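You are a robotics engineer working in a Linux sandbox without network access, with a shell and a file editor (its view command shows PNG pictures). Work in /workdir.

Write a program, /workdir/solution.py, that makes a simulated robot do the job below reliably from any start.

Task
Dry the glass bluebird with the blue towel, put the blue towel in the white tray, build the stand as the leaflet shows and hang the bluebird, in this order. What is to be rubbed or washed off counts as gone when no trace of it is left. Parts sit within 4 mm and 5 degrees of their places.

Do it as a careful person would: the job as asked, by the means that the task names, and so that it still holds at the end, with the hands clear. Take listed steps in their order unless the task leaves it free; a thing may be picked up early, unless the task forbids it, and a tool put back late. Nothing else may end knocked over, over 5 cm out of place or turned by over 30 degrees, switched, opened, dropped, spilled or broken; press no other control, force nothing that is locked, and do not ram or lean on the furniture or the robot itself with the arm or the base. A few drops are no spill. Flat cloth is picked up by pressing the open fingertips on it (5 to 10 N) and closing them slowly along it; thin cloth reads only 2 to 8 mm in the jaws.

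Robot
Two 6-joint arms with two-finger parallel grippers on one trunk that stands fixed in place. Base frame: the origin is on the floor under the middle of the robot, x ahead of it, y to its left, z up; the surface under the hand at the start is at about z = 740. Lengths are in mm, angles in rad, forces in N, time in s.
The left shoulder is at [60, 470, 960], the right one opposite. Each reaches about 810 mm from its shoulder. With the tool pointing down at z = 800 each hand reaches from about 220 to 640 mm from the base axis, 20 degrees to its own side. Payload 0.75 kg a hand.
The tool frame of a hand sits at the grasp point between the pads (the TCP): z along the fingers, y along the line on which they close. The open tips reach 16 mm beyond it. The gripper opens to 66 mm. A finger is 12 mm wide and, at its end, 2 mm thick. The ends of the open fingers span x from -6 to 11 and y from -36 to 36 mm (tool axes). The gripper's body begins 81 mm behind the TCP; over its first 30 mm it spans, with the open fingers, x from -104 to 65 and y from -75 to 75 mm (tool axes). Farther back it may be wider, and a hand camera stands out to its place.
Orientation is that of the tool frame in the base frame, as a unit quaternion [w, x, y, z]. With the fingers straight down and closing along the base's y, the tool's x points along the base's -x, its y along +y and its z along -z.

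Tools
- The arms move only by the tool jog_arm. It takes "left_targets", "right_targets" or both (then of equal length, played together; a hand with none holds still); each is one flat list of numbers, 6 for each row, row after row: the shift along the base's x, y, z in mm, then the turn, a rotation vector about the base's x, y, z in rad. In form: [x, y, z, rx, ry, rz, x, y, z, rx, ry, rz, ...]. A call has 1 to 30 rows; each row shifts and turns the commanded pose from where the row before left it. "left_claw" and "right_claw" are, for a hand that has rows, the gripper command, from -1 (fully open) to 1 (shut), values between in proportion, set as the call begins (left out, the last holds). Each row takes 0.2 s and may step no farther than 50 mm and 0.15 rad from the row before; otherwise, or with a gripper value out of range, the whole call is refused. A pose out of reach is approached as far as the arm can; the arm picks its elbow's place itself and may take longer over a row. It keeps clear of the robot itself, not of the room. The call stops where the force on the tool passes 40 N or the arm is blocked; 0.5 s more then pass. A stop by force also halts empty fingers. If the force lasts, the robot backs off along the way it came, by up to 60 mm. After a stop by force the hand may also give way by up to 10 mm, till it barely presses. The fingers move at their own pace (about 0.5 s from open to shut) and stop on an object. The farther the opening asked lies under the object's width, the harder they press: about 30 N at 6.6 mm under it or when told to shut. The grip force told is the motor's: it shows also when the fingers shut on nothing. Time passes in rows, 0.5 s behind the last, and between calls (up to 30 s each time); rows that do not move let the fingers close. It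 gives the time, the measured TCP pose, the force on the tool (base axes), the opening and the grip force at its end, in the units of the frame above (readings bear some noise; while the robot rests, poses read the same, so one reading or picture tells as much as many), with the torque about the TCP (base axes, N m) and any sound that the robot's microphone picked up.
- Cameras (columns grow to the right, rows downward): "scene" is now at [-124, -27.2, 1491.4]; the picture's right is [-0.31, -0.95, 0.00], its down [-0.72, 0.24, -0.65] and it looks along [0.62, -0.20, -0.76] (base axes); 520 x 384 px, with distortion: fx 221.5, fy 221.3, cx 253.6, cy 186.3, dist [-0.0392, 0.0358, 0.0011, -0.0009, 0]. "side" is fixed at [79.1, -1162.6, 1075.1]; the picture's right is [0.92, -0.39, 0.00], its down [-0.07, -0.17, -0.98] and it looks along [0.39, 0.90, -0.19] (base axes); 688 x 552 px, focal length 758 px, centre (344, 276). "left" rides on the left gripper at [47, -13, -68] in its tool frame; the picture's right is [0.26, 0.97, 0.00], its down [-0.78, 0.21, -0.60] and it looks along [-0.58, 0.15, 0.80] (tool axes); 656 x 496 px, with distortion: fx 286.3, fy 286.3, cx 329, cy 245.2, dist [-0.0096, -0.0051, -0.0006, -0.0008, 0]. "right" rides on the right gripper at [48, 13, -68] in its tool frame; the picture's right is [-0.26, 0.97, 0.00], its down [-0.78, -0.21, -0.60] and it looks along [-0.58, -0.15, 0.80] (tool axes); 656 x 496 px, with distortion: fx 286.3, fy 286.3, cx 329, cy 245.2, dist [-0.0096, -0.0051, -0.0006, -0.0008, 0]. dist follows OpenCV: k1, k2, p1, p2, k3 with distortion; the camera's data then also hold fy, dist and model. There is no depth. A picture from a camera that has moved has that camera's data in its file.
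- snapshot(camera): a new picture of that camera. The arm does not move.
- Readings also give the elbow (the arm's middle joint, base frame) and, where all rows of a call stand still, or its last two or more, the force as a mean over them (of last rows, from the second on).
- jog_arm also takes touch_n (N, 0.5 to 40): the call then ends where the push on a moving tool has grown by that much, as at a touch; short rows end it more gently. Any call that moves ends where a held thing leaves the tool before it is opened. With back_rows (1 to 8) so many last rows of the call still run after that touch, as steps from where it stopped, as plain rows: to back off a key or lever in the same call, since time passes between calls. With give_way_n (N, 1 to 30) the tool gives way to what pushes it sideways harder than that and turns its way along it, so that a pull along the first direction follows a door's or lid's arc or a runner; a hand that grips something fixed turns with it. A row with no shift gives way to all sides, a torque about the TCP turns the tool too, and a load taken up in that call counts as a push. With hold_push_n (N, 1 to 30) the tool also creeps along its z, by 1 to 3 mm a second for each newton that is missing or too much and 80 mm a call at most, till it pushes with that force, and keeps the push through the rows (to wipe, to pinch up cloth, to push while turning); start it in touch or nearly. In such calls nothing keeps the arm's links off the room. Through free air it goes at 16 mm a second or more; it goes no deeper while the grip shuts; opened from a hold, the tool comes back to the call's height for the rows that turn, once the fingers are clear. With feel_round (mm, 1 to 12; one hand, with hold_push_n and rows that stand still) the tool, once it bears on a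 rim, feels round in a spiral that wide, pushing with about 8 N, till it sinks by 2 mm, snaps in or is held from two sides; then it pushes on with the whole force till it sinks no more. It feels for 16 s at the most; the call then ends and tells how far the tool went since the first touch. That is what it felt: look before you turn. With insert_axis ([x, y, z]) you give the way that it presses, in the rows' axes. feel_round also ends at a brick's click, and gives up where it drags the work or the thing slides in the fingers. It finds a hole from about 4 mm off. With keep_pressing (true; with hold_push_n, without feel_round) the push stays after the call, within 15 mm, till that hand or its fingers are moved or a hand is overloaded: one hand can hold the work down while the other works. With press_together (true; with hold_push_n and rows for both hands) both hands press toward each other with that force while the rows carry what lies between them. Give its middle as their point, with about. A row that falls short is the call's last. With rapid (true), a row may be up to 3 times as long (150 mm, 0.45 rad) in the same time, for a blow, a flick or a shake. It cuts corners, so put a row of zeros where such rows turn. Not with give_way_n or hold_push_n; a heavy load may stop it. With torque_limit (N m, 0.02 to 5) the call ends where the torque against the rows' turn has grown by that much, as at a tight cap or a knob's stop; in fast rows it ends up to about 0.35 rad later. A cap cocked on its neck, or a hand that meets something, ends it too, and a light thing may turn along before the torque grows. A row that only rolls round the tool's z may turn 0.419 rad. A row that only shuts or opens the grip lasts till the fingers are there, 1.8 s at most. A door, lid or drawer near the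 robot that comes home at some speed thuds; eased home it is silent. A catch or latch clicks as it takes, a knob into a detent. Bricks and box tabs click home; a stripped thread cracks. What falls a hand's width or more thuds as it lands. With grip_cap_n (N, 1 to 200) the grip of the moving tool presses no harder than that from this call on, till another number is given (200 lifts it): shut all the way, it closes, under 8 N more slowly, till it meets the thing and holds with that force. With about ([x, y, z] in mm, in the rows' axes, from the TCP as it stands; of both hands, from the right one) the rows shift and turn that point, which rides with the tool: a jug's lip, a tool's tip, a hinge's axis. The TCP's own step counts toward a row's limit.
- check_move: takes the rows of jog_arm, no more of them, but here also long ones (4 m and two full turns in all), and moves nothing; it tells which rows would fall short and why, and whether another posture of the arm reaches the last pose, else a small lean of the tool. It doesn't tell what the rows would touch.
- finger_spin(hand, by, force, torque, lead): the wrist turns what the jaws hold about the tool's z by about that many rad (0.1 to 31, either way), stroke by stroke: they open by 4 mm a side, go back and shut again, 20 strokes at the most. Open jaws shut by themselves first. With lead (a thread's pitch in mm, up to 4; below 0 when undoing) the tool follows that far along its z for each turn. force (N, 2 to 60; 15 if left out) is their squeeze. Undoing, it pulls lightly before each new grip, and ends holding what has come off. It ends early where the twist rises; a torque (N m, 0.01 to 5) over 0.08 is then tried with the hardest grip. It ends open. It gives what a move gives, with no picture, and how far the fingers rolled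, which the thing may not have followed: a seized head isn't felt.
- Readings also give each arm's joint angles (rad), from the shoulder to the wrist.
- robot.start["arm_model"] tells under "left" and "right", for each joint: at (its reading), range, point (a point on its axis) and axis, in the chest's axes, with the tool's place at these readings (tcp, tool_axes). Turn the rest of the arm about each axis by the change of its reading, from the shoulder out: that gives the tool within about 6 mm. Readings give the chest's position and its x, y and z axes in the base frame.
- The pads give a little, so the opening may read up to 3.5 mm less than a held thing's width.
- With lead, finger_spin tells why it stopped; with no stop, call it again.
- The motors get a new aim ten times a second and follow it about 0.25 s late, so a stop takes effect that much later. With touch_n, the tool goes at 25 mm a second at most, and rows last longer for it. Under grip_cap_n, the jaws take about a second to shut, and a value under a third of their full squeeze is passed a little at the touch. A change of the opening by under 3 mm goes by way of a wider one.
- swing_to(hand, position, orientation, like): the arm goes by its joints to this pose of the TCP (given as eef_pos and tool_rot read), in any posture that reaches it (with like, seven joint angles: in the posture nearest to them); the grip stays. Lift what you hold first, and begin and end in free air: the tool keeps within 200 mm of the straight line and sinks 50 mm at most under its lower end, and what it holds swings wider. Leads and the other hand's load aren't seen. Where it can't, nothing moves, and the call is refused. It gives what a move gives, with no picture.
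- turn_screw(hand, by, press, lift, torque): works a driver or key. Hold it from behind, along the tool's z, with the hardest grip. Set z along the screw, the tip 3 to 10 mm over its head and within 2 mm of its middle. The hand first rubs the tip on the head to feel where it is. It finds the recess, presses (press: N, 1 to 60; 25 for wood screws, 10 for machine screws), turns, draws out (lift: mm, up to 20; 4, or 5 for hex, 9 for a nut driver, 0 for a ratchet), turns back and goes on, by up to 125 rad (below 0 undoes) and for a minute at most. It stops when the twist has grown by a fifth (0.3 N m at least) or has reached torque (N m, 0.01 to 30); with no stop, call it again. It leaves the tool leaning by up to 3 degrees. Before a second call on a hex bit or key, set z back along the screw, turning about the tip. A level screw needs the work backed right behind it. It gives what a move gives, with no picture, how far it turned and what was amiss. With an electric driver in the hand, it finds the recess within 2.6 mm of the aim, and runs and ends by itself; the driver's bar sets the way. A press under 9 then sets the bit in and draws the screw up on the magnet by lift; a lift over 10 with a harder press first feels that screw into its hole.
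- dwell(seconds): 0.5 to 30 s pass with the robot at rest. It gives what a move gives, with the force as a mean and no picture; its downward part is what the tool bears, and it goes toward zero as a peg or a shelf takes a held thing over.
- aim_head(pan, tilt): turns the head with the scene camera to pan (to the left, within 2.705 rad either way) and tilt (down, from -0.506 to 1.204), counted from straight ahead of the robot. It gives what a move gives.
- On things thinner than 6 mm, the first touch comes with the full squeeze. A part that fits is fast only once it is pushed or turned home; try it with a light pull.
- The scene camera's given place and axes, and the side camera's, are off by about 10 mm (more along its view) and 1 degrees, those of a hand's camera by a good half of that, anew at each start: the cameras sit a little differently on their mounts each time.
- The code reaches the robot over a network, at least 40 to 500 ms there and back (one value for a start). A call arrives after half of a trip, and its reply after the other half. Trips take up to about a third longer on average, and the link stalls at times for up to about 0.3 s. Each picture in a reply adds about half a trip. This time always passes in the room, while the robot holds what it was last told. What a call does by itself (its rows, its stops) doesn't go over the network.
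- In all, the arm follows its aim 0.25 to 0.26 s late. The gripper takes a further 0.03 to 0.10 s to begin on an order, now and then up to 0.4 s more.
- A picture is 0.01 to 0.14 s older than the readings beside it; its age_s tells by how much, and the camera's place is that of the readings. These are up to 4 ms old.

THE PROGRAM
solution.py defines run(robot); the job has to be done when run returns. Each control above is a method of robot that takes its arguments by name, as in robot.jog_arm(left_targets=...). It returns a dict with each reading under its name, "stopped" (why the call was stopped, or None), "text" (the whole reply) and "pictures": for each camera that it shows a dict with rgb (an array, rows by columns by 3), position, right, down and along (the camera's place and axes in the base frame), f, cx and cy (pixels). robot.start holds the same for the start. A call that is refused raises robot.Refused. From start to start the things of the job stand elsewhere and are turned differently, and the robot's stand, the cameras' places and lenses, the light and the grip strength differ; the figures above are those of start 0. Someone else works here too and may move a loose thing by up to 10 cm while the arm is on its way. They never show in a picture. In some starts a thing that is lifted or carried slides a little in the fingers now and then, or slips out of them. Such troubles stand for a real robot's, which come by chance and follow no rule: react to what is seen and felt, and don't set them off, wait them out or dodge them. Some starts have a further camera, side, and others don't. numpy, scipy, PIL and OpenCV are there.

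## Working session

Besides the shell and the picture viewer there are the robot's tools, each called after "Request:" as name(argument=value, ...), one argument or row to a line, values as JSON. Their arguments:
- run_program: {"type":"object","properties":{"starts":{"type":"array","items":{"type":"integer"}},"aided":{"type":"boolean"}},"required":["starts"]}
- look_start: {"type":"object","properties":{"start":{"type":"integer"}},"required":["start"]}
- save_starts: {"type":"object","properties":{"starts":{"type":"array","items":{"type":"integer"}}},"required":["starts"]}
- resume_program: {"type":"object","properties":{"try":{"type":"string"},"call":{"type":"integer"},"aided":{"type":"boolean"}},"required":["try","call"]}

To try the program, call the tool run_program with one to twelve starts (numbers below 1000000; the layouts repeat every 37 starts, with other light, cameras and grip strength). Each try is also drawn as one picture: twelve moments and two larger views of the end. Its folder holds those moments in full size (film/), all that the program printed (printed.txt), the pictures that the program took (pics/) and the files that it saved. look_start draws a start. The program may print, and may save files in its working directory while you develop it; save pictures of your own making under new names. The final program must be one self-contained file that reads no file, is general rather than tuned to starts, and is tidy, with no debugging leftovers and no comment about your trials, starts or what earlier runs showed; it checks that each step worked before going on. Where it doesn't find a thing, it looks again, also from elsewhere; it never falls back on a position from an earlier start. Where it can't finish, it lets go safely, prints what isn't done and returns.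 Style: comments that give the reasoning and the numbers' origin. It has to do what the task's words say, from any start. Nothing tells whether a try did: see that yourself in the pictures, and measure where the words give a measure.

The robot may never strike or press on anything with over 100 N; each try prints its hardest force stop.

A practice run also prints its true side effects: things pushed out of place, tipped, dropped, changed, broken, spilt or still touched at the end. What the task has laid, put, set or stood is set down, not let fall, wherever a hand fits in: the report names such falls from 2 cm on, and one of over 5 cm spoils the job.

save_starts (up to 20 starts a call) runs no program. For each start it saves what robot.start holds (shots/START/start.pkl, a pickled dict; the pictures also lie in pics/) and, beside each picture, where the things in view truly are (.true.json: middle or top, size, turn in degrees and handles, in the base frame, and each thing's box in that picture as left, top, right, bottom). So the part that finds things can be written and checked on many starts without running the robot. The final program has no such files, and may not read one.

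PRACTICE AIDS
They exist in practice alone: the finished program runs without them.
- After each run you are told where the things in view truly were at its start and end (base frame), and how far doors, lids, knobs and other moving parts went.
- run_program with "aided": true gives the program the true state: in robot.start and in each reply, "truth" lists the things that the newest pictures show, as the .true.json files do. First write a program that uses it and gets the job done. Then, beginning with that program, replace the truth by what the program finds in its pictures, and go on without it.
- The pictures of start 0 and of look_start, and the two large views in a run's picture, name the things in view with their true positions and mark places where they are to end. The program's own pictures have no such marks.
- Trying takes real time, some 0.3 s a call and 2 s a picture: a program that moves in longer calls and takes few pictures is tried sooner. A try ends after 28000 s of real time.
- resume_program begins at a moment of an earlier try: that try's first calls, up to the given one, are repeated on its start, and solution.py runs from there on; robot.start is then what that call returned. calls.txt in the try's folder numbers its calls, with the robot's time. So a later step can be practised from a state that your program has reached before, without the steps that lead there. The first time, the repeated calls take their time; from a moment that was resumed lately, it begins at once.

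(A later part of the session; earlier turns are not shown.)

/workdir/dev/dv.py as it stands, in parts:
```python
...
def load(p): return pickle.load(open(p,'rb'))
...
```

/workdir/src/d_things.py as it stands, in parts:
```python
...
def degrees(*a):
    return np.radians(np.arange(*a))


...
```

View /workdir/dev/m.png

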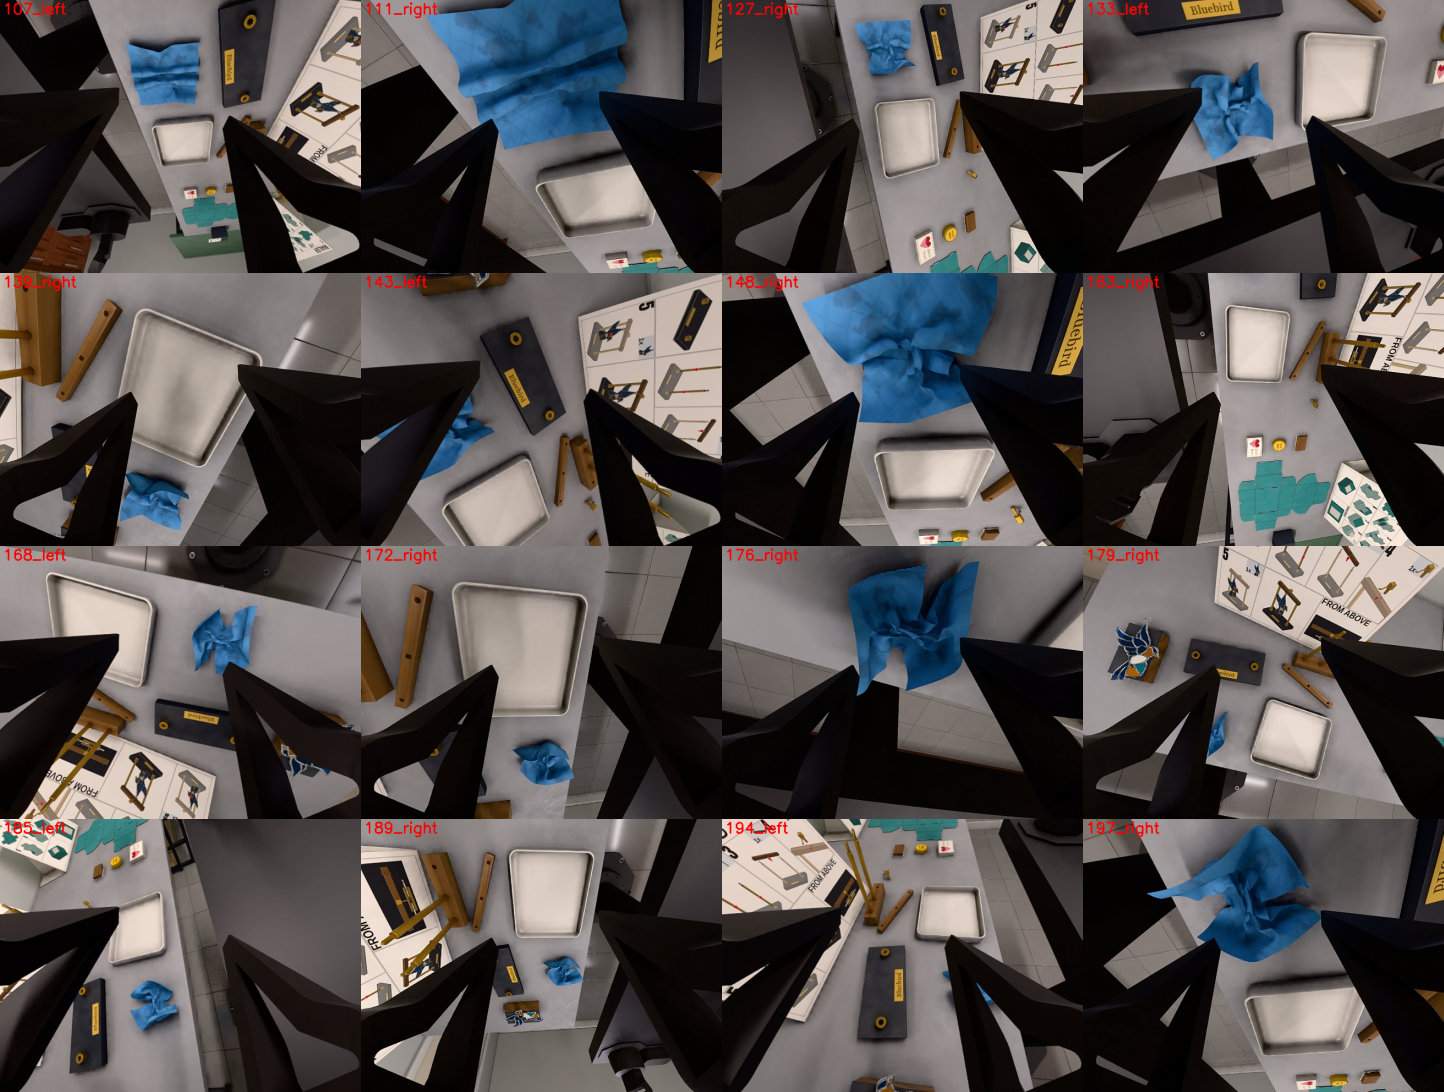

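```bash
cd /workdir; cat > /tmp/p.py <<'EOF'
import pickle,glob,numpy as np,re
np.set_printoptions(precision=1,suppress=True,linewidth=200)
for f in sorted(glob.glob('runs/02[0-9]_start*/calls.pkl')):
    try: C=pickle.load(open(f,'rb'))
    except Exception as e: continue
    k=0
    while k<len(C):
        if C[k]['tag']=='pinch':
            j=k
            while j<len(C) and C[j]['tag']=='pinch': j+=1
            seg=C[k:j]; k=j
            pr=[c for c in seg if 'hold_push_n' in c['args']]
            if not pr: continue
            side='left' if 'left_targets' in pr[0]['args'] else 'right'
            i=[n for n,c in enumerate(seg) if c is pr[-1]][0]
            after=seg[i:]
            gaps=[c['reply'][side+'_finger_gap'] for c in after]
            z=[c['reply'][side+'_eef_pos'][2] for c in after]
            F=[c['reply'][side+'_wrist_force'][2] for c in after]
            st=[c['reply']['stopped'] for c in after if c['reply']['stopped']]
            T=pr[-1]['tool'][side]
            print(f[5:17],side[0],'push',pr[-1]['args']['hold_push_n'],'tilt %2.0f'%np.degrees(np.arccos(-T[2,2])),'p',T[:3,3],'gaps',np.array(gaps[4:]),'g',np.array([c['reply'][side+'_grasp_force'] for c in after][5:6]),'F',np.array([F[0],F[5]]),'dz %.1f'%(z[5]-z[0]),'FAIL' if st or len(after)<8 else '', st[0][:60] if st else '')
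        else: k+=1
EOF
python3 /tmp/p.py > /tmp/pinch.txt; wc -l /tmp/pinch.txt; grep -c FAIL /tmp/pinch.txt; grep FAIL /tmp/pinch.txt; echo; grep -v FAIL /tmp/pinch.txt | tail -40
```

```text
0 /tmp/pinch.txt
0
```

```bash
cd /workdir; cat src/f_arm.py
```

```text
# ----------------------------------------------------------------------------------------------
# The arms. All poses given to an Arm are true ones; it turns them into commands.
# ----------------------------------------------------------------------------------------------
# A joint stays put until its command leads by the edge of a friction band: LAG_WIDTH to either
# side of a middle that gravity shifts by LAG_SAG for each 300 mm of the joint's lever. Both were
# measured in slow steps to and fro; they may be off by a third, and are learnt on the way.
LAG_WIDTH = vec(0.002, 0.011, 0.006, 0.002, 0.003, 0.002)
LAG_SAG = vec(0, 0.011, 0.005, 0.012, 0.004, 0)
LAG_LOCAL = vec(0.0015, 0.004, 0.003, 0.003, 0.003, 0.002)      # what that leaves open at one posture
STIFFNESS = vec(150, 220, 300, 45, 100, 20)                     # N m for each radian of lead, from pressing on the table
SEEN_STEP = vec(0.0011, 0.0011, 0.0013, 0.003, 0.002, 0.004)    # a smaller change is lost in the encoders' steps


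def arm_jacobian(side, q):
    T = forward(side, q + 1e-4 * np.vstack([np.zeros(6), np.eye(6)]))[0]
    return np.c_[T[1:, :3, 3] - T[0, :3, 3], turn_of(T[1:, :3, :3] @ T[0, :3, :3].T)].T / 1e-4


class Lag:
    """A Kalman filter on how far the commands lead the joints. Its state: the error of the tracked
    command (the robot never tells it), then for each joint the sag, the width and both edges' rest."""

    def __init__(self, side):
        self.side = side
        self.x = np.r_[np.zeros(6), LAG_SAG, LAG_WIDTH, np.zeros(12)]
        self.P = np.diag(np.r_[np.zeros(6), 0.3 * LAG_SAG, 0.3 * LAG_WIDTH, LAG_LOCAL, LAG_LOCAL] ** 2)

    def lose_command(self, creep):
        self.P[:6], self.P[:, :6] = 0, 0
        self.P[:6, :6] = np.diag((loose(6.0, 0.012) + creep * np.r_[EZ, 0, 0, 0]) ** 2)

    def rows(self, q, push):
        J = arm_jacobian(self.side, q)
        frame = np.eye(6)
        frame[3:, 3:] = forward(self.side, q)[0][:3, :3]
        return np.hstack([-np.linalg.solve(J, frame)] + [np.diag(d) for d in (J[2] / 300, push, (1 + push) / 2, (1 - push) / 2)])

    def lead(self, q, push):
        return self.rows(q, push) @ self.x

    def learn(self, q, push, lead, which, way):
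        """Takes in the leads of the joints that slid; returns the tracked command's correction."""
        keep = np.exp(-0.02 - way / 0.4)
        self.x[18:] *= keep
        self.P[18:] *= keep
        self.P[:, 18:] *= keep
        self.P[18:, 18:] += np.diag(np.tile(LAG_LOCAL, 2) ** 2) * (1 - keep ** 2)
        H = self.rows(q, push)[which]
        noise = (0.5 * SEEN_STEP + min(way, 0.3) * 0.008)[which]        # a fast joint coasts into its band
        gain = self.P @ H.T @ np.linalg.inv(H @ self.P @ H.T + np.diag(noise ** 2))
        self.x += gain @ np.clip(lead[which] - H @ self.x, -0.06, 0.06)
        self.P -= gain @ H @ self.P
        error, self.x[:6] = self.x[:6].copy(), 0
        return error


class Arm:
    def __init__(self, rig, side):
        self.rig, self.side, self.belief = rig, side, rig.belief
        self.held, self.least_gap, self.setbacks, self.grey = None, 0.0, 0, None
        self.way_on, self.way_back = [], []         # tool poses that it is about to pass, and that lead out of touch
        self.lens = View(rig.last["pictures"][side])
        self.told_mount = inv(self.reading()) @ self.lens.told
        self.lag = Lag(side)
        self.belief.put(side, ARM_ERROR, ARM_SPREAD)
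        self.belief.put(side + " slack", np.zeros(6), SLACK_SPREAD)
        self.belief.put(side + " camera", self.told_mount, MOUNT_SPREAD, side)
        self.belief.move_arm(side, inverse(side, self.reading()))
        self.guess_command()

    def guess_command(self, creep=0.0):
        """After the robot has set the command itself, about creep under where the arm rests."""
        q, self.push = self.belief.joints[self.side], np.zeros(6)
        self.command = shifted(forward(self.side, q + self.lag.lead(q, self.push))[0], -creep * EZ)
        self.lag.lose_command(creep)

    def value(self, name):
        return self.rig.last[self.side + "_" + name]

    def reading(self):
        w, x, y, z = self.value("tool_rot")
        return pose(self.value("eef_pos"), Rotation.from_quat([x, y, z, w]).as_matrix())

    @property
    def tool(self):
        return self.belief[self.side]

    @property
    def opening(self):
        return max(float(self.value("finger_gap")), 0.0)

    def read_joints(self, T):
        """The joint readings at which the tool truly stands at T (any array of poses)."""
        want = inverse(self.side, T)
        q = want - self.belief.value[self.side][:6]
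        for _ in range(3):
            q = q + np.nan_to_num(want - inverse(self.side, self.belief.tool_at(self.side, q)))
        return q

    @property
    def other(self):
        return self.rig.right if self.side == "left" else self.rig.left

    @property
    def posture(self):
        return inverse(self.side, self.tool)

    def balls(self, q, opening=None, load=True):
        T, elbow, wrist = forward(self.side, q)
        own = [finger_balls(self.opening if opening is None else opening), palm_balls(self.side)]
        if load and self.held:
            own.append(moved_balls(self.belief.value[self.held], kind_of(self.held).balls))
        return np.concatenate([moved_balls(T, part) for part in own] + [link_balls(self.side, elbow, wrist)], -2)

    def room(self, q, ignore=(), opening=None, load=True):
        """The least gap to anything, the other arm included, for any array of true postures."""
        mine = self.balls(np.nan_to_num(q), opening, load)
        least = clearance(mine, self.rig.obstacles(ignore))
        if "other arm" not in ignore:
            theirs = self.other.balls(inverse(self.other.side, np.array([self.other.tool, *self.other.way_on]))).reshape(-1, 4)
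            theirs = theirs[np.isfinite(theirs).all(1)]
            flat_ = mine.reshape(-1, 4)
            square = (flat_[:, :3] ** 2).sum(1)[:, None] + (theirs[:, :3] ** 2).sum(1) - 2 * flat_[:, :3] @ theirs[:, :3].T
            gaps = (np.sqrt(np.maximum(square, 0)) - theirs[:, 3]).min(1) - flat_[:, 3]
            least = np.minimum(least, gaps.reshape(mine.shape[:-1]).min(-1) - 8)
        return least

    def strain(self, T, opening, ignore=(), slack=0.0):
        """A cost for each of an array of tool poses: it grows toward the joints' limits and toward
        things near the fingers or the arm, and is infinite where the empty hand cannot be."""
        q = inverse(self.side, T)
        bend, palm = joint_room(q) + 0.02 * slack, palm_balls(self.side)
        cost, ok = np.full(bend.shape, np.inf), bend > 0.03
        ok &= (T[..., 2, :3] @ palm[:, :3].T + T[..., 2, 3:] - palm[:, 3]).min(-1) > TABLE
        if ok.any():
            cases, again = np.unique(np.round(np.c_[q[ok], np.broadcast_to(opening, ok.shape)[ok]], 4), axis=0, return_inverse=True)
            balls, n = self.balls(cases[:, :6], cases[:, 6], load=False), 2 * len(FINGER_BALLS)
            boxes = self.rig.obstacles(ignore)
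            fingers, rest = (clearance(part, boxes)[again.ravel()] + slack for part in (balls[:, :n], balls[:, n:]))
            cost[ok] = np.where((fingers > 0) & (rest > 3), 0.25 / (bend[ok] + 0.1) + 1 / (np.abs(fingers) + 0.7) + 8 / (np.abs(rest) + 3), np.inf)
        return cost

    def worst_strain(self, stages, opening, ignore=(), slack=0.0):
        """The largest strain over several such arrays."""
        cost = self.strain(stages[0], opening, ignore, slack)
        for T in stages[1:]:
            ok = np.isfinite(cost)
            cost[ok] = np.maximum(cost[ok], self.strain(T[ok], np.broadcast_to(opening, ok.shape)[ok], ignore, slack))
        return cost

    def send(self, commands, **options):
        """Plays commanded poses. It is a trouble if the arm is stopped or loses what it holds."""
        for k in range(0, len(commands), 30):
            rows = []
            for T in commands[k:k + 30]:
                rows += [float(x) for x in gap_between(self.command, T)]
                self.command = T
            try:
                reply = self.rig.call("jog_arm", **{self.side + "_targets": rows}, **options)
                stopped = reply["stopped"] or ("out of reach" if "out of reach" in reply["text"] else None)
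            except self.rig.robot.Refused as refusal:
                stopped = str(refusal)
            if stopped:
                self.guess_command()
            elif "feel_round" in options:       # its push stays on: 8 N take 10 to 40 mm of these soft arms
                self.guess_command(20.0)
            self.rig.check_grips()
            if stopped and "feel_round" not in options:
                raise Trouble("the %s arm was stopped: %s" % (self.side, stopped))

    def play(self, commands):
        """Sends commands for the joints, in rows as short as the robot asks."""
        rows, last = [], self.command
        for T in forward(self.side, np.array(commands))[0]:
            d = gap_between(last, T)
            n = int(max(norm(d[:3]) / 49, norm(d[3:]) / 0.148)) + 1
            rows += [nudged(last, d * (k + 1) / n) for k in range(n)]
            last = T
        self.send(rows)

    def rest(self):
        """Takes the commands to the middle of the friction bands, where the arm presses on nothing
        and the jolt of the jaws does not set it sliding."""
        q, self.push = self.belief.joints[self.side], np.zeros(6)
        self.play([q + self.lag.lead(q, self.push)])

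    def press(self, force):
        """Bears straight down with that many newtons. A command that is merely lower would also push
        sideways, hard enough to shift the base."""
        q = self.belief.joints[self.side]
        down = -force * arm_jacobian(self.side, q)[2] / 1000 / STIFFNESS
        self.push = np.sign(down) * (np.abs(down) > SEEN_STEP)
        self.play([q + self.lag.lead(q, self.push) + share * down for share in (0.4, 0.6, 0.8, 1, 1, 1)])

    def follow(self, poses):
        """Moves through true poses, one to a row. Each joint's command leads by what friction will
        hold back, and a first row takes that up where a joint turns round."""
        before = self.belief.joints[self.side]
        q = np.vstack([before, self.read_joints(np.array(poses))])
        if not np.isfinite(q).all():
            raise Trouble("a pose is out of the %s arm's reach" % self.side)
        commands, anchor, moved = [], before.copy(), np.zeros(6)
        for k in range(1, len(q)):
            ahead = q[min(k + 1, len(q) - 1)] - anchor
            moves = np.abs(ahead) > SEEN_STEP
            push = np.where(moves, np.sign(ahead), self.push if k > 1 else 0)
            anchor = np.where(moves, q[k], anchor)
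            if k == 1 and np.any(push * (push - self.push)):
                commands.append(q[0] + self.lag.lead(q[0], push))
            moved = np.where(push == self.push, moved, 0) + q[k] - q[k - 1]
            self.push = push
            commands.append(q[k] + self.lag.lead(q[k], push))
        self.play(commands + commands[-1:])
        if not self.rig.touching:
            now = self.belief.joints[self.side]
            short = (q[-1] - now) * self.push
            told = (moved * self.push - short > 0.5 * SEEN_STEP) | (short > SEEN_STEP)
            error = self.lag.learn(now, self.push, commands[-1] - now, told & (self.push != 0), norm(q[-1] - before))
            self.command = pose(self.command[:3, 3] + error[:3], self.command[:3, :3] @ turn(error[3:]))

    def line(self, *poses, speed=40.0):
        """In straight lines through the poses, at about that many mm a second."""
        rows = []
        for start, end in zip((self.tool, *poses), poses):
            d = gap_between(start, end)
            n = int(max(norm(d[:3]), 150 * norm(d[3:])) / (0.2 * speed)) + 1
            rows += [nudged(start, d * (k + 1) / n) for k in range(n)]
        self.follow(rows)

    def miss(self, T, point=(0, 0, 0)):
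        """How far a point of the tool frame is from where it would be at T."""
        return norm(at(self.tool, point) - at(T, point))

    def settle(self, T, tolerance=0.8, point=(0, 0, 0)):
        for _ in range(3):
            self.line(T, speed=25)
            if self.miss(T, point) < tolerance:
                break

    def travel(self, T, margin=20.0, speed=180.0):
        """To T through free air; tells whether there was a way."""
        start, goal = self.posture, inverse(self.side, T)
        if joint_room(goal) < -0.05:
            return False
        ends = np.array([start, goal])
        tight, places = self.room(ends) - 1.5, forward(self.side, ends)[0][:, :3, 3]
        if tight[1] < -1.5:
            return False

        def free(q):        # the margin may be less near an end that has less room itself
            far = np.linalg.norm(forward(self.side, q)[0][:, None, :3, 3] - places, axis=-1)
            return self.room(q) > np.minimum(margin, (tight + 0.15 * far).min(1))

        path = find_path(start, goal, free, self.rig.rng)
        if path is None:
            return False
        dense = forward(self.side, np.vstack([np.linspace(a, b, int(norm(b - a) / 0.01) + 2)[1:] for a, b in zip(path, path[1:])]))[0]
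        steps = np.maximum(np.linalg.norm(np.diff(dense[:, :3, 3], axis=0), axis=1),
                           300 * np.linalg.norm(np.diff(dense[:, :3, :3], axis=0), axis=(1, 2)) / np.sqrt(2))
        way = np.r_[0, np.cumsum(steps)]
        n = int(way[-1] / (0.2 * speed)) + 3
        share = np.arange(1, n + 1) / n
        share -= np.sin(2 * np.pi * share) / (2 * np.pi) * min(1.0, 3.0 / n + 0.15)    # ease in and out
        self.way_back, self.way_on = [], []
        self.follow(dense[np.minimum(np.searchsorted(way, share * way[-1] - 1e-6), len(dense) - 1)])
        return True

    def jaws(self, opening, **options):
        self.send([self.command], **{self.side + "_claw": float(np.clip(1 - opening / 33.0, -1, 1))}, **options)

    def look(self):
        view = View(self.rig.robot.snapshot(camera=self.side)["pictures"][self.side])
        self.belief.move_arm(self.side, inverse(self.side, view.told @ inv(self.told_mount)))
        view.name, view.camera = self.side + " camera", self.belief[self.side + " camera"]
        view.hidden = finger_mask(view, self.belief.value[view.name], self.opening)
        view.arms = self.other.balls(self.other.posture, load=False)
        if self.grey is None:       # the first look is at the table, and the exposure never changes
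            self.grey = view.table_colour()
        view.balance(self.grey)
        return view
```

```bash
cd /workdir; ls runs | wc -l; ls runs/029_start289; python3 - <<'EOF'
import pickle
try:
    C=pickle.load(open('runs/029_start289/calls.pkl','rb')); print(len(C)); print({c['tag'] for c in C}); print(C[60]['reply'].keys())
except Exception as e: print(repr(e))
EOF
cat > /tmp/p.py <<'EOF'
import pickle,glob,numpy as np,re
np.set_printoptions(precision=1,suppress=True,linewidth=200)
for f in sorted(glob.glob('runs/02[0-9]_start*/calls.pkl')):
    C=pickle.load(open(f,'rb'))
    k=0
    while k<len(C):
        if C[k]['tag']=='pinch':
            j=k
            while j<len(C) and C[j]['tag']=='pinch': j+=1
            seg=C[k:j]; k=j
            idx=[n for n,c in enumerate(seg) if any(a.endswith('_claw') and v==1.0 for a,v in c['args'].items())]
            if not idx: continue
            side='left' if 'left_targets' in seg[idx[0]]['args'] else 'right'
            after=seg[idx[0]-5:]
            gaps=[c['reply'][side+'_finger_gap'] for c in after]
            z=[c['reply'][side+'_eef_pos'][2] for c in after]
            F=[c['reply'][side+'_wrist_force'][2] for c in after]
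            st=[c['reply']['stopped'] for c in after if c['reply']['stopped']]
            T=after[0]['tool'][side]
            print(f[5:17],side[0],'tilt %2.0f'%np.degrees(np.arccos(-T[2,2])),'p',T[:3,3],'gaps',np.array(gaps[4:]),'g',np.array([c['reply'][side+'_grasp_force'] for c in after][5:6]),'F',np.array([F[0],F[5]]),'dz %.1f'%(z[5]-z[0]),'FAIL' if st or len(after)<8 else '', st[0][:60] if st else '')
        else: k+=1
EOF
python3 /tmp/p.py > /tmp/pinch.txt; wc -l /tmp/pinch.txt; grep -c FAIL /tmp/pinch.txt; grep FAIL /tmp/pinch.txt; echo; grep -v FAIL /tmp/pinch.txt | tail -40
```

```text
169
calls.pkl
calls.txt
film
film.png
log.pkl
pics
printed.txt
solution.py
trace.txt
378
{'wet_panes', 'let_go', 'pull_clear', 'locate', 'spot_hook', 'wipe', 'insert', 'line_up', 'drag', 'withdraw', 'set_down', 'check_hold', 'mount', 'survey', 'seated', 'recover', 'take', 'pinch'}
dict_keys(['stopped', 'text', 'clock', 'left_eef_pos', 'left_tool_rot', 'left_wrist_force', 'left_wrist_torque', 'left_finger_gap', 'left_grasp_force', 'left_joint angles', 'left_elbow', 'right_eef_pos', 'right_tool_rot', 'right_wrist_force', 'right_wrist_torque', 'right_finger_gap', 'right_grasp_force', 'right_joint angles', 'right_elbow', "right joints allow a turn about the tool's z of", 'chest position', 'chest axes', 'head pan, tilt'])
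146 /tmp/pinch.txt
0

028_start269 l tilt  0 p [381.4 107.7 756.8] gaps [6.4 2.5 2.5 2.5] g [8.4] F [13.8 15.4] dz -0.1  
028_start269 r tilt 20 p [381.   59.7 759.8] gaps [10.5  6.2  2.2  2.2] g [2.] F [12.6 12.6] dz -0.2  
028_start270 l tilt  0 p [333.5 102.2 758.4] gaps [7.2 1.9 1.9 1.9] g [25.1] F [17.5 17.2] dz 0.2  
028_start270 r tilt  0 p [331.8  38.6 760.3] gaps [6.8 2.  2.  2. ] g [26.9] F [16.8 16.6] dz 0.2  
028_start271 l tilt  1 p [339.9   9.5 757.1] gaps [6.8 2.  2.  2. ] g [26.5] F [13.4 14.2] dz -0.3  
028_start271 r tilt  0 p [327.9  -6.4 758.2] gaps [7.1 1.9 1.9 1.9] g [25.3] F [15.3 15.2] dz 0.2  
028_start273 l tilt 10 p [340.2 -51.9 758. ] gaps [7.5 1.9 1.9 1.9] g [22.7] F [14.8 15. ] dz -0.1  
028_start273 r tilt  0 p [343.2 -49.9 757.1] gaps [7.5 2.2 2.2 2.2] g [23.2] F [16.1 13.5] dz 0.3  
028_start275 l tilt  1 p [378.7  58.2 757.7] gaps [7.3 2.2 2.2 2.2] g [15.] F [16.  16.6] dz 0.0  
028_start275 r tilt 10 p [365.7  46.  755.4] gaps [6.2 2.4 2.1 2.1] g [20.2] F [17.3 15.2] dz 0.1  
028_start276 l tilt 10 p [336.1 -40.4 757.7] gaps [7.4 2.4 1.8 1.8] g [21.5] F [13.9 14.2] dz 0.0  
028_start276 r tilt  0 p [318.3 -43.1 759.6] gaps [7.  2.3 2.3 2.3] g [22.2] F [13.9 16.1] dz 0.1  
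028_start277 l tilt  1 p [382.4  52.5 756.4] gaps [6.8 1.6 1.6 1.6] g [28.] F [13.5 15.2] dz -0.1  
028_start277 r tilt  0 p [368.9   4.2 757.1] gaps [7.1 1.6 1.6 1.6] g [25.7] F [13.1 13.5] dz 0.1  
028_start278 l tilt  0 p [336.5 101.8 758.8] gaps [7.1 2.1 2.1 2.1] g [27.1] F [14.8 12.8] dz -0.3  
028_start278 r tilt  0 p [337.   15.7 758.1] gaps [7.9 2.  2.  2. ] g [19.9] F [13.3 15.4] dz -0.2  
029_start270 l tilt  0 p [338.5  99.2 758.2] gaps [8.  2.2 2.2 2.2] g [23.] F [14.9 12.5] dz -0.2  
029_start270 r tilt  0 p [331.2  36.5 757.7] gaps [7.8 1.9 1.9 1.9] g [32.9] F [14.5 16. ] dz 0.1  
029_start275 l tilt  0 p [384.5  59.5 757. ] gaps [6.4 2.3 2.1 2.1] g [18.8] F [13.8 14.2] dz 0.0  
029_start275 r tilt  9 p [356.8  56.1 754.2] gaps [6.1 2.1 2.1 2.1] g [18.7] F [17.  14.8] dz -0.3  
029_start279 l tilt  0 p [346.2   1.7 757.7] gaps [7.7 2.  2.  2. ] g [22.3] F [15.9 15.3] dz -0.3  
029_start279 r tilt  0 p [337.3  -7.2 757.4] gaps [6.8 2.1 2.1 2.1] g [28.2] F [13.1 13. ] dz 0.1  
029_start280 l tilt  0 p [337.2   1.8 757.7] gaps [6.8 1.8 1.8 1.8] g [28.1] F [13.7 14.3] dz 0.0  
029_start280 r tilt  0 p [337.   24.6 757.8] gaps [6.7 2.  2.  2. ] g [28.8] F [16.7 15. ] dz 0.0  
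029_start281 l tilt  0 p [338.9   1.5 757.8] gaps [7.9 2.  2.  2. ] g [16.] F [16.2 16.8] dz -0.1  
029_start281 r tilt  0 p [334.  -13.3 757.1] gaps [6.3 2.1 2.1 2.1] g [21.2] F [14.9 15.4] dz -0.4  
029_start283 l tilt  0 p [342.7   0.4 757.9] gaps [6.6 2.2 2.2 2.2] g [26.8] F [14.6 13.4] dz -0.3  
029_start283 r tilt  0 p [342.6  16.9 760.3] gaps [6.5 1.8 1.8 1.8] g [33.] F [16.7 16.3] dz -0.1  
029_start285 l tilt  1 p [385.5  47.3 759. ] gaps [11.4  1.9  2.   2. ] g [22.8] F [14.9 14.2] dz -0.2  
029_start285 r tilt  0 p [365.9   3.8 756. ] gaps [8.1 2.2 2.2 2.2] g [32.4] F [13.4 15.1] dz 0.0  
029_start286 l tilt  0 p [380.1  51.3 756.4] gaps [11.3  2.5  2.4  2.4] g [6.2] F [14.9 14.4] dz -0.1  
029_start286 r tilt  9 p [381.    8.8 757.6] gaps [7.2 2.  2.  2. ] g [23.] F [17.5 15.8] dz -0.2  
029_start287 l tilt  0 p [384.7  52.7 758.3] gaps [7.8 2.1 2.1 2.1] g [20.1] F [14.1 14.5] dz -0.2  
029_start287 r tilt 10 p [361.4  53.7 758.5] gaps [7.1 2.  2.  2. ] g [33.] F [13.3 15.9] dz -0.2  
029_start288 l tilt  0 p [334.9   5.3 757.6] gaps [7.5 3.  2.5 2.5] g [19.9] F [15.6 15.7] dz 0.0  
029_start288 r tilt  0 p [338.5  -4.6 757. ] gaps [7.7 2.8 3.  2.6] g [17.9] F [16.5 16.2] dz 0.0  
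029_start289 l tilt  0 p [342.1   5.1 758.6] gaps [8.  2.3 2.3 2.3] g [19.3] F [14.7 14.5] dz 0.1  
029_start289 r tilt  0 p [318.7   7.3 759. ] gaps [8.5 1.8 1.8 1.8] g [16.4] F [16.5 19.4] dz 0.0  
029_start290 l tilt  0 p [383.4  56.5 757.1] gaps [8.5 2.1 2.1 2.1] g [18.2] F [14.3 14.5] dz 0.0  
029_start290 r tilt 10 p [375.3  22.2 756. ] gaps [8.2 2.4 2.4 2.4] g [33.1] F [13.9 14.9] dz -0.4  
```

```bash
cd /workdir; grep -l "held thing left" runs/*/printed.txt | wc -l; grep -c "held thing left" runs/*/printed.txt | grep -v ":0"; for f in $(grep -l "held thing left" runs/02*/trace.txt); do echo "== $f"; grep -B4 -A1 "TROUBLE.*held thing left" $f | cut -c1-200; done | head -120
```

```text
12
runs/011_start17/printed.txt:1
runs/011_start34/printed.txt:1
runs/019_start53/printed.txt:1
runs/021_start236/printed.txt:1
runs/026_start231/printed.txt:2
runs/026_start245/printed.txt:1
runs/029_start286/printed.txt:2
runs/029_start288/printed.txt:1
runs/029_start289/printed.txt:1
runs/033_start291/printed.txt:2
runs/033_start292/printed.txt:1
runs/033_start301/printed.txt:3
== runs/021_start236/trace.txt
  630  85     fit bird 1.00/233/1 d0.0/0.0
  632  86     fit bird 1.00/229/1 d0.0/0.0
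  635  87     fit bird 0.98/228/0 d0.0/0.0
  637  87     REPLY clock: 637.3 left_eef_pos: [418.3, 104.7, 803.1] left_tool_rot: [-0.159, -0.01, 0.987, 0.02] left_wrist_force: [-6.8, 5.7, -0.3] left_mean force: [10.05, -9.22, -0.72] left_wrist_t
  637  87     TROUBLE the left arm was stopped: stopped in row 1 (left hand): the held thing left the tool; the commanded pose is now the measured one
  637  87 recover
== runs/026_start231/trace.txt
   98  18       jaws moved [ 2.6 -1.2  0.5]
  100  18       jaws moved [ 1.6 -1.1  0.1]
  102  18       jaws moved [ 1.1  0.9 -0.5]
  103  18       REPLY clock: 102.9 left_eef_pos: [343.7, 100.4, 757.7] left_tool_rot: [-0.006, 0.003, 1.0, 0.0] left_wrist_force: [-1.7, 3.4, 1.7] left_mean force: [-1.84, 3.39, 19.55] left_wrist_torq
  103  18       TROUBLE the left arm was stopped: stopped in row 1 (left hand): the held thing left the tool; the commanded pose is now the measured one
  103  18 recover
--
  132  21       line miss [ 0.7 -2.6 10.8] F [-6.  9. 24.] gap 65.9
  134  21       jaws moved [ 0.8 -2.7  0.2]
  136  21       jaws moved [ 0.6 -1.4 -0.3]
  137  21       REPLY clock: 137.3 left_eef_pos: [333.6, 99.8, 757.9] left_tool_rot: [-0.002, 0.687, 0.727, -0.006] left_wrist_force: [-1.2, 0.0, 2.3] left_mean force: [-4.48, 5.76, 19.18] left_wrist_
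  137  21       TROUBLE the left arm was stopped: stopped in row 1 (left hand): the held thing left the tool; the commanded pose is now the measured one
  137  21 recover
== runs/026_start245/trace.txt
  189  24     pinch L (-6,6,20;-45)
  198  25       line miss [ 0.8 -2.3  9.5] F [-5.  5. 21.] gap 65.1
  200  25       jaws moved [ 1.9 -1.3  0.2]
  201  25       REPLY clock: 201.3 left_eef_pos: [365.1, 141.6, 756.3] left_tool_rot: [-0.034, 0.901, 0.4, 0.163] left_wrist_force: [-0.3, -0.1, 1.7] left_mean force: [-4.35, 4.58, 19.69] left_wrist_t
  201  25       TROUBLE the left arm was stopped: stopped in row 1 (left hand): the held thing left the tool; the commanded pose is now the measured one
  201  25 recover
== runs/029_start286/trace.txt
  703  89     fit bird 0.91/183/1 d0.1/0.0
  705  90     fit bird 0.92/178/0 d0.0/0.0
  708  91     fit bird 0.93/174/0 d0.0/0.0
  714  91     REPLY clock: 714.0 left_eef_pos: [463.5, 205.6, 806.2] left_tool_rot: [-0.012, 0.988, 0.01, -0.155] left_wrist_force: [0.5, -0.4, -0.4] left_mean force: [1.93, -1.36, 2.13] left_wrist_to
  714  91     TROUBLE the left arm was stopped: stopped in row 1 (left hand): the held thing left the tool; the commanded pose is now the measured one
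  714  91 recover
--
  730  93     fit bird 0.99/236/0 d0.1/0.0
  732  94     fit bird 0.99/235/1 d0.1/0.0
  735  95     fit bird 0.97/232/0 d0.1/0.0
  739  95     REPLY clock: 738.6 left_eef_pos: [466.7, 193.3, 803.8] left_tool_rot: [-0.158, 0.044, 0.986, 0.021] left_wrist_force: [-4.0, 2.4, -0.7] left_mean force: [1.09, -0.13, 1.74] left_wrist_to
  739  95     TROUBLE the left arm was stopped: stopped in row 1 (left hand): the held thing left the tool; the commanded pose is now the measured one
  739  95 recover
== runs/029_start288/trace.txt
   85  18       line miss [0.1 1.  2. ] F [-1.  0.  7.] gap 65.8
   87  18       press moved [ 0.1  0.1 -0.1] F [ 3. -5. 14.]
   89  18       press moved [0. 0. 0.] F [-1.  2. 15.]
   94  18       REPLY clock: 93.9 left_eef_pos: [337.6, 2.4, 757.1] left_tool_rot: [-0.01, -0.018, 1.0, 0.003] left_wrist_force: [-4.3, 6.9, 0.7] left_mean force: [-0.08, -0.34, 15.8] left_wrist_torqu
   94  18       TROUBLE the left arm was stopped: stopped in row 1 (left hand): the held thing left the tool; the commanded pose is now the measured one
   94  18 recover
== runs/029_start289/trace.txt
  217  25       line miss [-0.2  0.1  3.2] F [1. 3. 8.] gap 65.9
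  219  25       press moved [-0.1 -0.2 -0.2] F [ 2.  3. 13.]
  221  25       press moved [0. 0. 0.] F [ 0.  1. 14.]
  227  25       REPLY clock: 227.0 left_eef_pos: [296.0, 397.3, 1049.7] left_tool_rot: [-0.003, 0.014, 1.0, -0.019] left_wrist_force: [1.9, -0.7, 1.2] left_mean force: [2.3, -0.32, -0.04] left_wrist_t
  227  25       TROUBLE the right arm was stopped: stopped in row 1 (right hand): the held thing left the tool; the commanded pose is now the measured one
  227  25 recover
```

```bash
cd /workdir; sed -n '78,103p' runs/033_start301/calls.txt | tr '\n' ';'; echo; diff runs/029_start289/solution.py runs/033_start301/solution.py | grep -v "^<.*note(" | head -150 | cut -c1-190
```

```text
78 178.7 s jog_arm;79 178.8 s snapshot;80 185.8 s jog_arm;81 188.8 s jog_arm;82 189.6 s jog_arm;83 193.3 s jog_arm;84 193.4 s snapshot;85 194.4 s jog_arm;86 199.8 s jog_arm;87 200.0 s snapshot;88 202.7 s jog_arm;89 204.5 s jog_arm;90 206.3 s jog_arm;91 207.3 s jog_arm;92 209.1 s jog_arm;93 210.5 s jog_arm;94 213.7 s jog_arm;95 215.1 s jog_arm;96 216.6 s jog_arm;97 217.8 s jog_arm;98 222.6 s jog_arm;99 224.5 s jog_arm;100 227.8 s jog_arm;101 227.9 s snapshot;102 232.6 s jog_arm;103 233.4 s jog_arm;
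0a1,7
> """Dries the glass bluebird, puts the towel in the tray, builds the stand and hangs the bluebird.
> 
> The arms' readings are off by millimetres and degrees, far more than the parts' joints allow. So all
> is done by the hands' cameras: outline models of the things are fitted to their pictures, which also
> calibrates the arms, and while one hand fits a part the other watches the joint from near by. Each
> step checks its result; after a trouble the hands back off, look again and begin that step anew.
> """
734c741,742
<     shallow = [(z, tilt, 3.5 - 5.5 * abs(np.cos(tilt)), 1.5 + ((z - 100) / 22) ** 2) for z in (35, 70, 100, 130, 165) for tilt in degrees(30, 151, 20)]
---
>     shallow = [(z, tilt, 3.5 - 5.5 * abs(np.cos(tilt)), 1.5 + ((z - 100) / 22) ** 2)
>                for z in (35, 70, 100, 130, 165) for tilt in degrees(30, 151, 20)]
740c748,749
<     return Grasps([(vec(x, 0, 0), np.cross(down, EX), leaning(tilt, EX, down), 4.5 - 1.5 * abs(tilt), 15.6, 0.5 * abs(tilt) + abs(x) / 60 + abs(down[1]))
---
>     return Grasps([(vec(x, 0, 0), np.cross(down, EX), leaning(tilt, EX, down), 4.5 - 1.5 * abs(tilt), 15.6,
>                     0.5 * abs(tilt) + abs(x) / 60 + abs(down[1]))
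757,760c766,769
<     root, with one pad in the notch behind it and one on the belly; the others are for a bird that has
<     fallen. The lower corner of a leaning fingertip is aimed at the points, 1 mm over what the bird lies on."""
<     pairs = [((-7, -30), (36.5, -30), 0), ((-29, 27), (-29, -3.5), 3), ((-8.5, -35), (34.5, -57), 4), ((-11.5, 35), (14, 41), 4),
<              ((-38, 30), (-45, 3), 4), ((-25, -67), (3, -70), 4)]
---
>     root, with one pad in the notch behind it and one on the belly. The others are for a bird that has
>     fallen; held by a wing, far from its middle, it sags. The lower corner of a leaning fingertip is
>     aimed at the points, 1 mm over what the bird lies on."""
>     pairs = [((-7, -30), (36.5, -30), 0), ((-8.5, -35), (34.5, -57), 2.5), ((-29, 27), (-29, -3.5), 4.5), ((-12.3, 34.8), (14.8, 41.2), 7)]
766c775
<                         (1.5 - 4 * abs(np.sin(tilt))) / np.cos(tilt), norm(b - a), cost + abs(tilt) + 6 * tilt ** 2))
---
>                         (1.5 - 4 * abs(np.sin(tilt))) / np.cos(tilt), norm(b - a), cost + abs(tilt) + 9 * tilt ** 2))
772c781,782
<     return Grasps([(vec(x, 0, 29), heading(a + np.pi / 2), leaning(tilt, heading(a)), (6 - 5 * np.sin(tilt)) / np.cos(tilt), 2 * SOCKET_RADIUS, 0.5 * tilt)
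---
>     return Grasps([(vec(x, 0, 29), heading(a + np.pi / 2), leaning(tilt, heading(a)), (6 - 5 * np.sin(tilt)) / np.cos(tilt),
>                     2 * SOCKET_RADIUS, 0.5 * tilt)
845c855,856
<                     [pose((-ROD_LENGTH / 2, 0, 4.7), about(1, np.pi / 2))], about(2, degrees(0, 360, 15)), [pose((0, 0, ROD_LENGTH), about(0, np.pi))]),
---
>                     [pose((-ROD_LENGTH / 2, 0, 4.7), about(1, np.pi / 2))], about(2, degrees(0, 360, 15)),
>                     [pose((0, 0, ROD_LENGTH), about(0, np.pi))]),
874c885,886
<          "bird": (pose(WIRE[2] - RING_DROP * EZ, about(0, np.pi / 2)) @ pose(-RING), spread_about(vec(1.5, 1.5, 1, 0.08, 0.08, 0.2), -RING[1] * EZ), "hook")}
---
>          "bird": (pose(WIRE[2] - RING_DROP * EZ, about(0, np.pi / 2)) @ pose(-RING),
>                   spread_about(vec(1.5, 1.5, 1, 0.08, 0.08, 0.2), -RING[1] * EZ), "hook")}
1169,1176d1180
<     def measure(self, H, miss, spread):
<         """Takes in that H @ (change of the state) should be miss."""
<         H = np.atleast_2d(H)
<         gain = self.P @ H.T @ np.linalg.inv(H @ self.P @ H.T + np.diag(np.square(np.atleast_1d(spread))))
<         self.value = self.changed(gain @ np.atleast_1d(miss))
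<         self.P -= gain @ H @ self.P
<         self.P = (self.P + self.P.T) / 2
< 
1216,1217c1220
<         self.count = self.matched = 0
<         self.share, self.surprise, self.score, self.parts = 0.0, 0.0, -1e9, {}
---
>         self.count, self.share, self.surprise, self.score = 0, 0.0, 0.0, -1e9
1229c1232
<                     seen.append((slice(6 * i, 6 * i + 6), view, camera, T, rows, names[k]))
---
>                     seen.append((slice(6 * i, 6 * i + 6), view, camera, T, rows))
1233c1236
<                 wide = [np.sqrt(np.mean(np.sum((G @ doubt[s, s]) * G, 1))) for s, view, camera, T, rows, _ in seen
---
>                 wide = [np.sqrt(np.mean(np.sum((G @ doubt[s, s]) * G, 1))) for s, view, camera, T, rows in seen
1237c1240
<             for s, view, camera, T, rows, name in seen:
---
>             for s, view, camera, T, rows in seen:
1240c1243
<                 terms.append((s, self.slopes(view, camera, T, rows, normal), miss, np.clip(strength / 0.04 - 0.25, 0, 1), name))
---
>                 terms.append((s, self.slopes(view, camera, T, rows, normal), miss, np.clip(strength / 0.04 - 0.25, 0, 1)))
1244c1247
<                 for s, G, miss, trust, _ in terms:
---
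>                 for s, G, miss, trust in terms:
1256,1261c1259,1262
<         for s, G, miss, trust, name in terms:
<             good = int(((trust > 0.3) & (np.abs(miss - G @ (after - now)[s]) < 1.4)).sum())
<             self.parts[name] = np.add(self.parts.get(name, 0), (good, len(miss)))
<         self.matched, self.count = np.sum(list(self.parts.values()), 0)
<         self.share = self.matched / self.count
<         self.score = self.matched - 0.5 * (self.count - self.matched) - 0.3 * self.surprise
---
>         matched = sum(int(((trust > 0.3) & (np.abs(miss - G @ (after - now)[s]) < 1.4)).sum()) for s, G, miss, trust in terms)
>         self.count = sum(len(miss) for _, _, miss, _ in terms)
>         self.share = matched / self.count
>         self.score = matched - 0.5 * (self.count - matched) - 0.3 * self.surprise
1277c1278
< # measured in slow steps to and fro; they differ by a third from one start to another.
---
> # measured in slow steps to and fro; they may be off by a third, and are learnt on the way.
1635c1636,1637
<         self.room = {**before, **{(len(before), k, j): box.moved(T) for k, (name, T) in enumerate(placed) for j, box in enumerate(kind_of(name).solids)}}
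---
>         self.room = before | {(len(before), k, j): box.moved(T)
>                               for k, (name, T) in enumerate(placed) for j, box in enumerate(kind_of(name).solids)}
2061c2063,2068
<         return places[order], RELAY + 8 / (gaps[order] + 10)
---
>         places, fees = places[order], RELAY + 8 / (gaps[order] + 10)
>         if name == "bird":      # the table may be too full for it, but there is its block
>             turns = np.repeat(degrees(-180, 180, 30), len(kind.rests))
>             on_block = self.belief["block"] @ pose((BLOCK_TOP + drop) * EZ, about(2, turns)) @ np.resize(kind.rests, (len(turns), 4, 4))
>             places, fees = np.concatenate([places, on_block]), np.r_[fees, RELAY + 0.2 * np.abs(turns)]
>         return places, fees
2160d2166
<         off = gap_between(np.eye(4), inv(tool) @ place @ grasps.poses[k]) * (1, 0, 1, 0, 1, 0)     # the pads square it up
2162c2168,2173
<         arm.rest()
---
>         if name == "bird" and grasps.hold_costs[grasps.hold[k]] > 1:
>             arm.press(2)        # in any but its best holds the fingertips ride over the 5 mm rim unless they are right down
>             tool = arm.tool
>         else:
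>             arm.rest()
>         off = gap_between(np.eye(4), inv(tool) @ place @ grasps.poses[k]) * (1, 0, 1, 0, 1, 0)     # the pads square it up
2302a2314,2315
>             if name == "bird":      # edge on, it shows no panes
>                 slope += (0.35 - np.abs(e @ self.belief[name][:3, 2])).clip(0)
2316c2329
<                     if not arm.held and arm.value("grasp_force") > 3:
---
>                     if not arm.held and (arm.value("grasp_force") > 3 or arm.opening < 10):     # a fold of cloth gives no force
2347c2360,2361
<     return Goals([stand @ PARTS["hook"] @ pose(WIRE[2], about(2, yaw) @ about(0, np.pi / 2 - lean)) @ pose(-RING) @ face for yaw, lean, face in swings],
---
>     return Goals([stand @ PARTS["hook"] @ pose(WIRE[2], about(2, yaw) @ about(0, np.pi / 2 - lean)) @ pose(-RING) @ face
>                   for yaw, lean, face in swings],
2480c2494,2495
<             worst[able] = np.maximum(worst[able], arm.strain(planar(way[4:-1:4])[:, None] @ grasps.poses[which[able]], 35, ("base",)).max(0, initial=0))
---
>             on_way = arm.strain(planar(way[4:-1:4])[:, None] @ grasps.poses[which[able]], 35, ("base",))
>             worst[able] = np.maximum(worst[able], on_way.max(0, initial=0))
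2547c2562
<         cost, arm, k = self.drag_grasp(end, way)
---
>         _, arm, k = self.drag_grasp(end, way)
2732c2747
<             except Trouble as trouble:
---
>             except (Trouble, np.linalg.LinAlgError) as trouble:
2755,2756c2770,2771
<         except Trouble:
<             print("Not done: " + "; ".join(title for title, *_ in steps[k:]) + ".")
```

```bash
cd /workdir; cat > /tmp/p.py <<'EOF'
import pickle,glob,numpy as np,re
np.set_printoptions(precision=1,suppress=True,linewidth=200)
for f in ['runs/026_start231','runs/026_start245','runs/029_start288','runs/029_start289']:
    C=pickle.load(open(f+'/calls.pkl','rb'))
    for k,c in enumerate(C):
        if c['tag']=='pinch' and c['reply']['stopped']:
            side='left' if 'left_targets' in c['args'] else 'right'
            print(f,k)
            for d in C[k-5:k+3]:
                r=d['reply']; print('   ',d['tag'],{a:round(v,2) for a,v in d['args'].items() if 'claw' in a},'t %.1f'%r['clock'],'gap',r[side+'_finger_gap'],'grip',r[side+'_grasp_force'],'z',r[side+'_eef_pos'][2],'Fz',r[side+'_wrist_force'][2],'STOP' if r['stopped'] else '')
EOF
python3 /tmp/p.py; sed -n '/ 227  25 /,+30p' runs/029_start289/trace.txt | cut -c1-150 | head -30; cat runs/033_start292/printed.txt | cut -c1-120
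```

```text
runs/026_start231 29
    pinch {} t 92.4 gap 66.1 grip 0.1 z 819.0 Fz 1.7 
    pinch {} t 96.0 gap 66.1 grip 0.0 z 757.5 Fz 23.7 
    pinch {'left_claw': -0.52} t 97.9 gap 49.3 grip 1.5 z 758.0 Fz 20.6 
    pinch {'left_claw': -0.06} t 99.8 gap 35.2 grip 0.3 z 758.1 Fz 19.1 
    pinch {'left_claw': 0.39} t 101.5 gap 20.3 grip 2.5 z 757.6 Fz 20.4 
    pinch {'left_claw': 0.76} t 102.9 gap 7.2 grip 0.5 z 757.7 Fz 1.7 STOP
    recover {} t 106.3 gap 6.6 grip 0.1 z 813.0 Fz -7.9 
    recover {} t 107.7 gap 6.6 grip 0.3 z 814.1 Fz -6.0 
runs/026_start231 42
    pinch {'left_claw': -1.0} t 121.7 gap 66.0 grip 0.1 z 1012.4 Fz 1.0 
    pinch {} t 128.1 gap 66.0 grip 0.1 z 819.8 Fz 2.4 
    pinch {} t 131.8 gap 65.9 grip 0.0 z 758.0 Fz 23.5 
    pinch {'left_claw': -0.52} t 133.8 gap 48.2 grip 0.9 z 758.1 Fz 20.7 
    pinch {'left_claw': -0.06} t 135.8 gap 35.2 grip 2.9 z 757.8 Fz 20.6 
    pinch {'left_claw': 0.39} t 137.3 gap 20.0 grip 0.0 z 757.9 Fz 2.3 STOP
    recover {} t 140.8 gap 20.1 grip 0.1 z 815.5 Fz -6.2 
    recover {} t 142.0 gap 20.1 grip 0.1 z 816.0 Fz -6.6 
runs/026_start231 58
    locate {} t 171.6 gap 65.8 grip 0.0 z 1053.6 Fz -1.4 
    locate {} t 175.1 gap 65.8 grip 0.0 z 1053.9 Fz -1.3 
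    pinch {'left_claw': -1.0} t 177.1 gap 65.8 grip 0.2 z 1054.0 Fz -0.8 
    pinch {} t 180.9 gap 65.8 grip 0.1 z 820.8 Fz 2.6 
    pinch {} t 184.7 gap 65.9 grip 0.1 z 757.3 Fz 22.0 
    pinch {'left_claw': -0.52} t 185.9 gap 49.1 grip 0.6 z 757.2 Fz 1.1 STOP
    recover {} t 189.3 gap 49.8 grip 0.0 z 818.5 Fz -8.4 
    recover {} t 190.8 gap 49.8 grip 0.0 z 820.0 Fz -5.5 
runs/026_start245 65
    locate {} t 189.1 gap 64.5 grip 0.0 z 1066.6 Fz -4.5 
    pinch {'left_claw': -1.0} t 190.3 gap 64.5 grip 0.0 z 1067.0 Fz -3.4 
    pinch {} t 195.0 gap 64.5 grip 0.0 z 819.2 Fz 3.6 
    pinch {} t 198.3 gap 65.1 grip 1.4 z 755.4 Fz 21.3 
    pinch {'left_claw': -0.52} t 200.0 gap 49.7 grip 2.3 z 755.6 Fz 19.5 
    pinch {'left_claw': -0.06} t 201.3 gap 38.2 grip 0.1 z 756.3 Fz 1.7 STOP
    recover {} t 204.6 gap 34.1 grip 0.0 z 814.5 Fz -7.4 
    recover {} t 205.8 gap 34.1 grip 0.2 z 815.3 Fz -5.9 
runs/029_start288 29
    pinch {} t 86.9 gap 65.9 grip 0.0 z 756.8 Fz 14.5 
    pinch {} t 88.7 gap 65.9 grip 0.1 z 756.8 Fz 15.2 
    pinch {'left_claw': -0.52} t 89.7 gap 47.8 grip 2.3 z 756.8 Fz 15.5 
    pinch {'left_claw': -0.06} t 90.8 gap 33.8 grip 0.1 z 756.8 Fz 15.2 
    pinch {'left_claw': 0.39} t 92.7 gap 19.0 grip 2.6 z 756.8 Fz 15.8 
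    pinch {'left_claw': 0.76} t 93.9 gap 8.7 grip 0.0 z 757.1 Fz 0.7 STOP
    recover {} t 97.1 gap 7.7 grip 0.0 z 813.6 Fz -7.1 
    recover {} t 98.3 gap 7.7 grip 0.1 z 814.0 Fz -6.4 
runs/029_start289 72
    pinch {} t 218.6 gap 65.9 grip 0.0 z 758.2 Fz 13.3 
    pinch {} t 220.6 gap 65.9 grip 0.1 z 758.2 Fz 14.2 
    pinch {'right_claw': -0.52} t 222.4 gap 49.4 grip 0.1 z 758.2 Fz 14.6 
    pinch {'right_claw': -0.06} t 223.6 gap 35.5 grip 2.1 z 758.2 Fz 15.1 
    pinch {'right_claw': 0.39} t 225.6 gap 19.6 grip 2.2 z 758.1 Fz 15.3 
    pinch {'right_claw': 0.76} t 227.0 gap 7.6 grip 0.1 z 758.4 Fz 2.6 STOP
    recover {} t 230.2 gap 8.1 grip 0.1 z 809.0 Fz -7.5 
    recover {} t 231.6 gap 8.1 grip 0.2 z 811.3 Fz -5.7 
  227  25       REPLY clock: 227.0 left_eef_pos: [296.0, 397.3, 1049.7] left_tool_rot: [-0.003, 0.014, 1.0, -0.019] left_wrist_force: [1.9, -0.7, 1.2]
  227  25       TROUBLE the right arm was stopped: stopped in row 1 (right hand): the held thing left the tool; the commanded pose is now the measured
  227  25 recover
  230  25   line miss [-1.2 -1.3 -4.7] F [ 0.  1. -8.] gap 8.1
  232  25 stow_towel
  232  25   locate tray
  239  26     fit tray 1.00/86/0 d0.1/0.0
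  239  26   locate towel
  243  27     spot_towel . -> True 0s
  243  27     cloth 11952 outside 1.000 [-349.2 -145.4   -0.1]
  243  27   choose towel <1.65,R,1> at [-3.5  0.  20. ] way [ 0.  0. -1.] close [-0. -1.  0.] slant 0.00
  243  27   take R towel 1
  243  27     pinch R (-3,0,20;-0)
  251  28       line miss [-0.4 -0.2  3.1] F [ 1.  1. 11.] gap 66.2
  253  28       press moved [-0.1 -0.2 -0.2] F [-5. -8. 17.]
  255  28       press moved [0. 0. 0.] F [ 1.  2. 16.]
  269  28       line miss [ 0.3  0.2 -3.8] F [ 9. 16. -7.] gap 1.8
  271  28       line miss [-0.8 -2.  -6. ] F [ 0.  0. -7.] gap 1.8
  271  28   best_goal R G2:0.0 -> (391,-362,748;169) 0s
  271  28   set_down R (391,-362,748;169)
  281  28     line miss [ 0.1 -0.6 -1. ] F [-2. -2.  4.] gap 1.8
  281  28     let_go R (391,-362,748;169) .
  287  28       line miss [-1. -1. -2.] F [ 0.  0. -7.] gap 64.1
  287  28   locate tray
  292  29     fit tray 1.00/75/2 d0.1/0.0
  292  29   locate towel
  295  30     spot_towel . -> True 0s
  295  30     cloth 7792 outside 0.000 [33.7 23.9  4. ]
  295  30 place_base
  295  30   locate base
Trouble: the right arm was stopped: stopped in row 1 (right hand): the held thing left the tool; the commanded pose is n
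Trouble: the towel is not where it was
Trouble: the hook did not sit in the jaws as it should
Trouble: the right arm was stopped: stopped in row 5 (right hand): the force on the tool passed its limit at 40 N (the r
```

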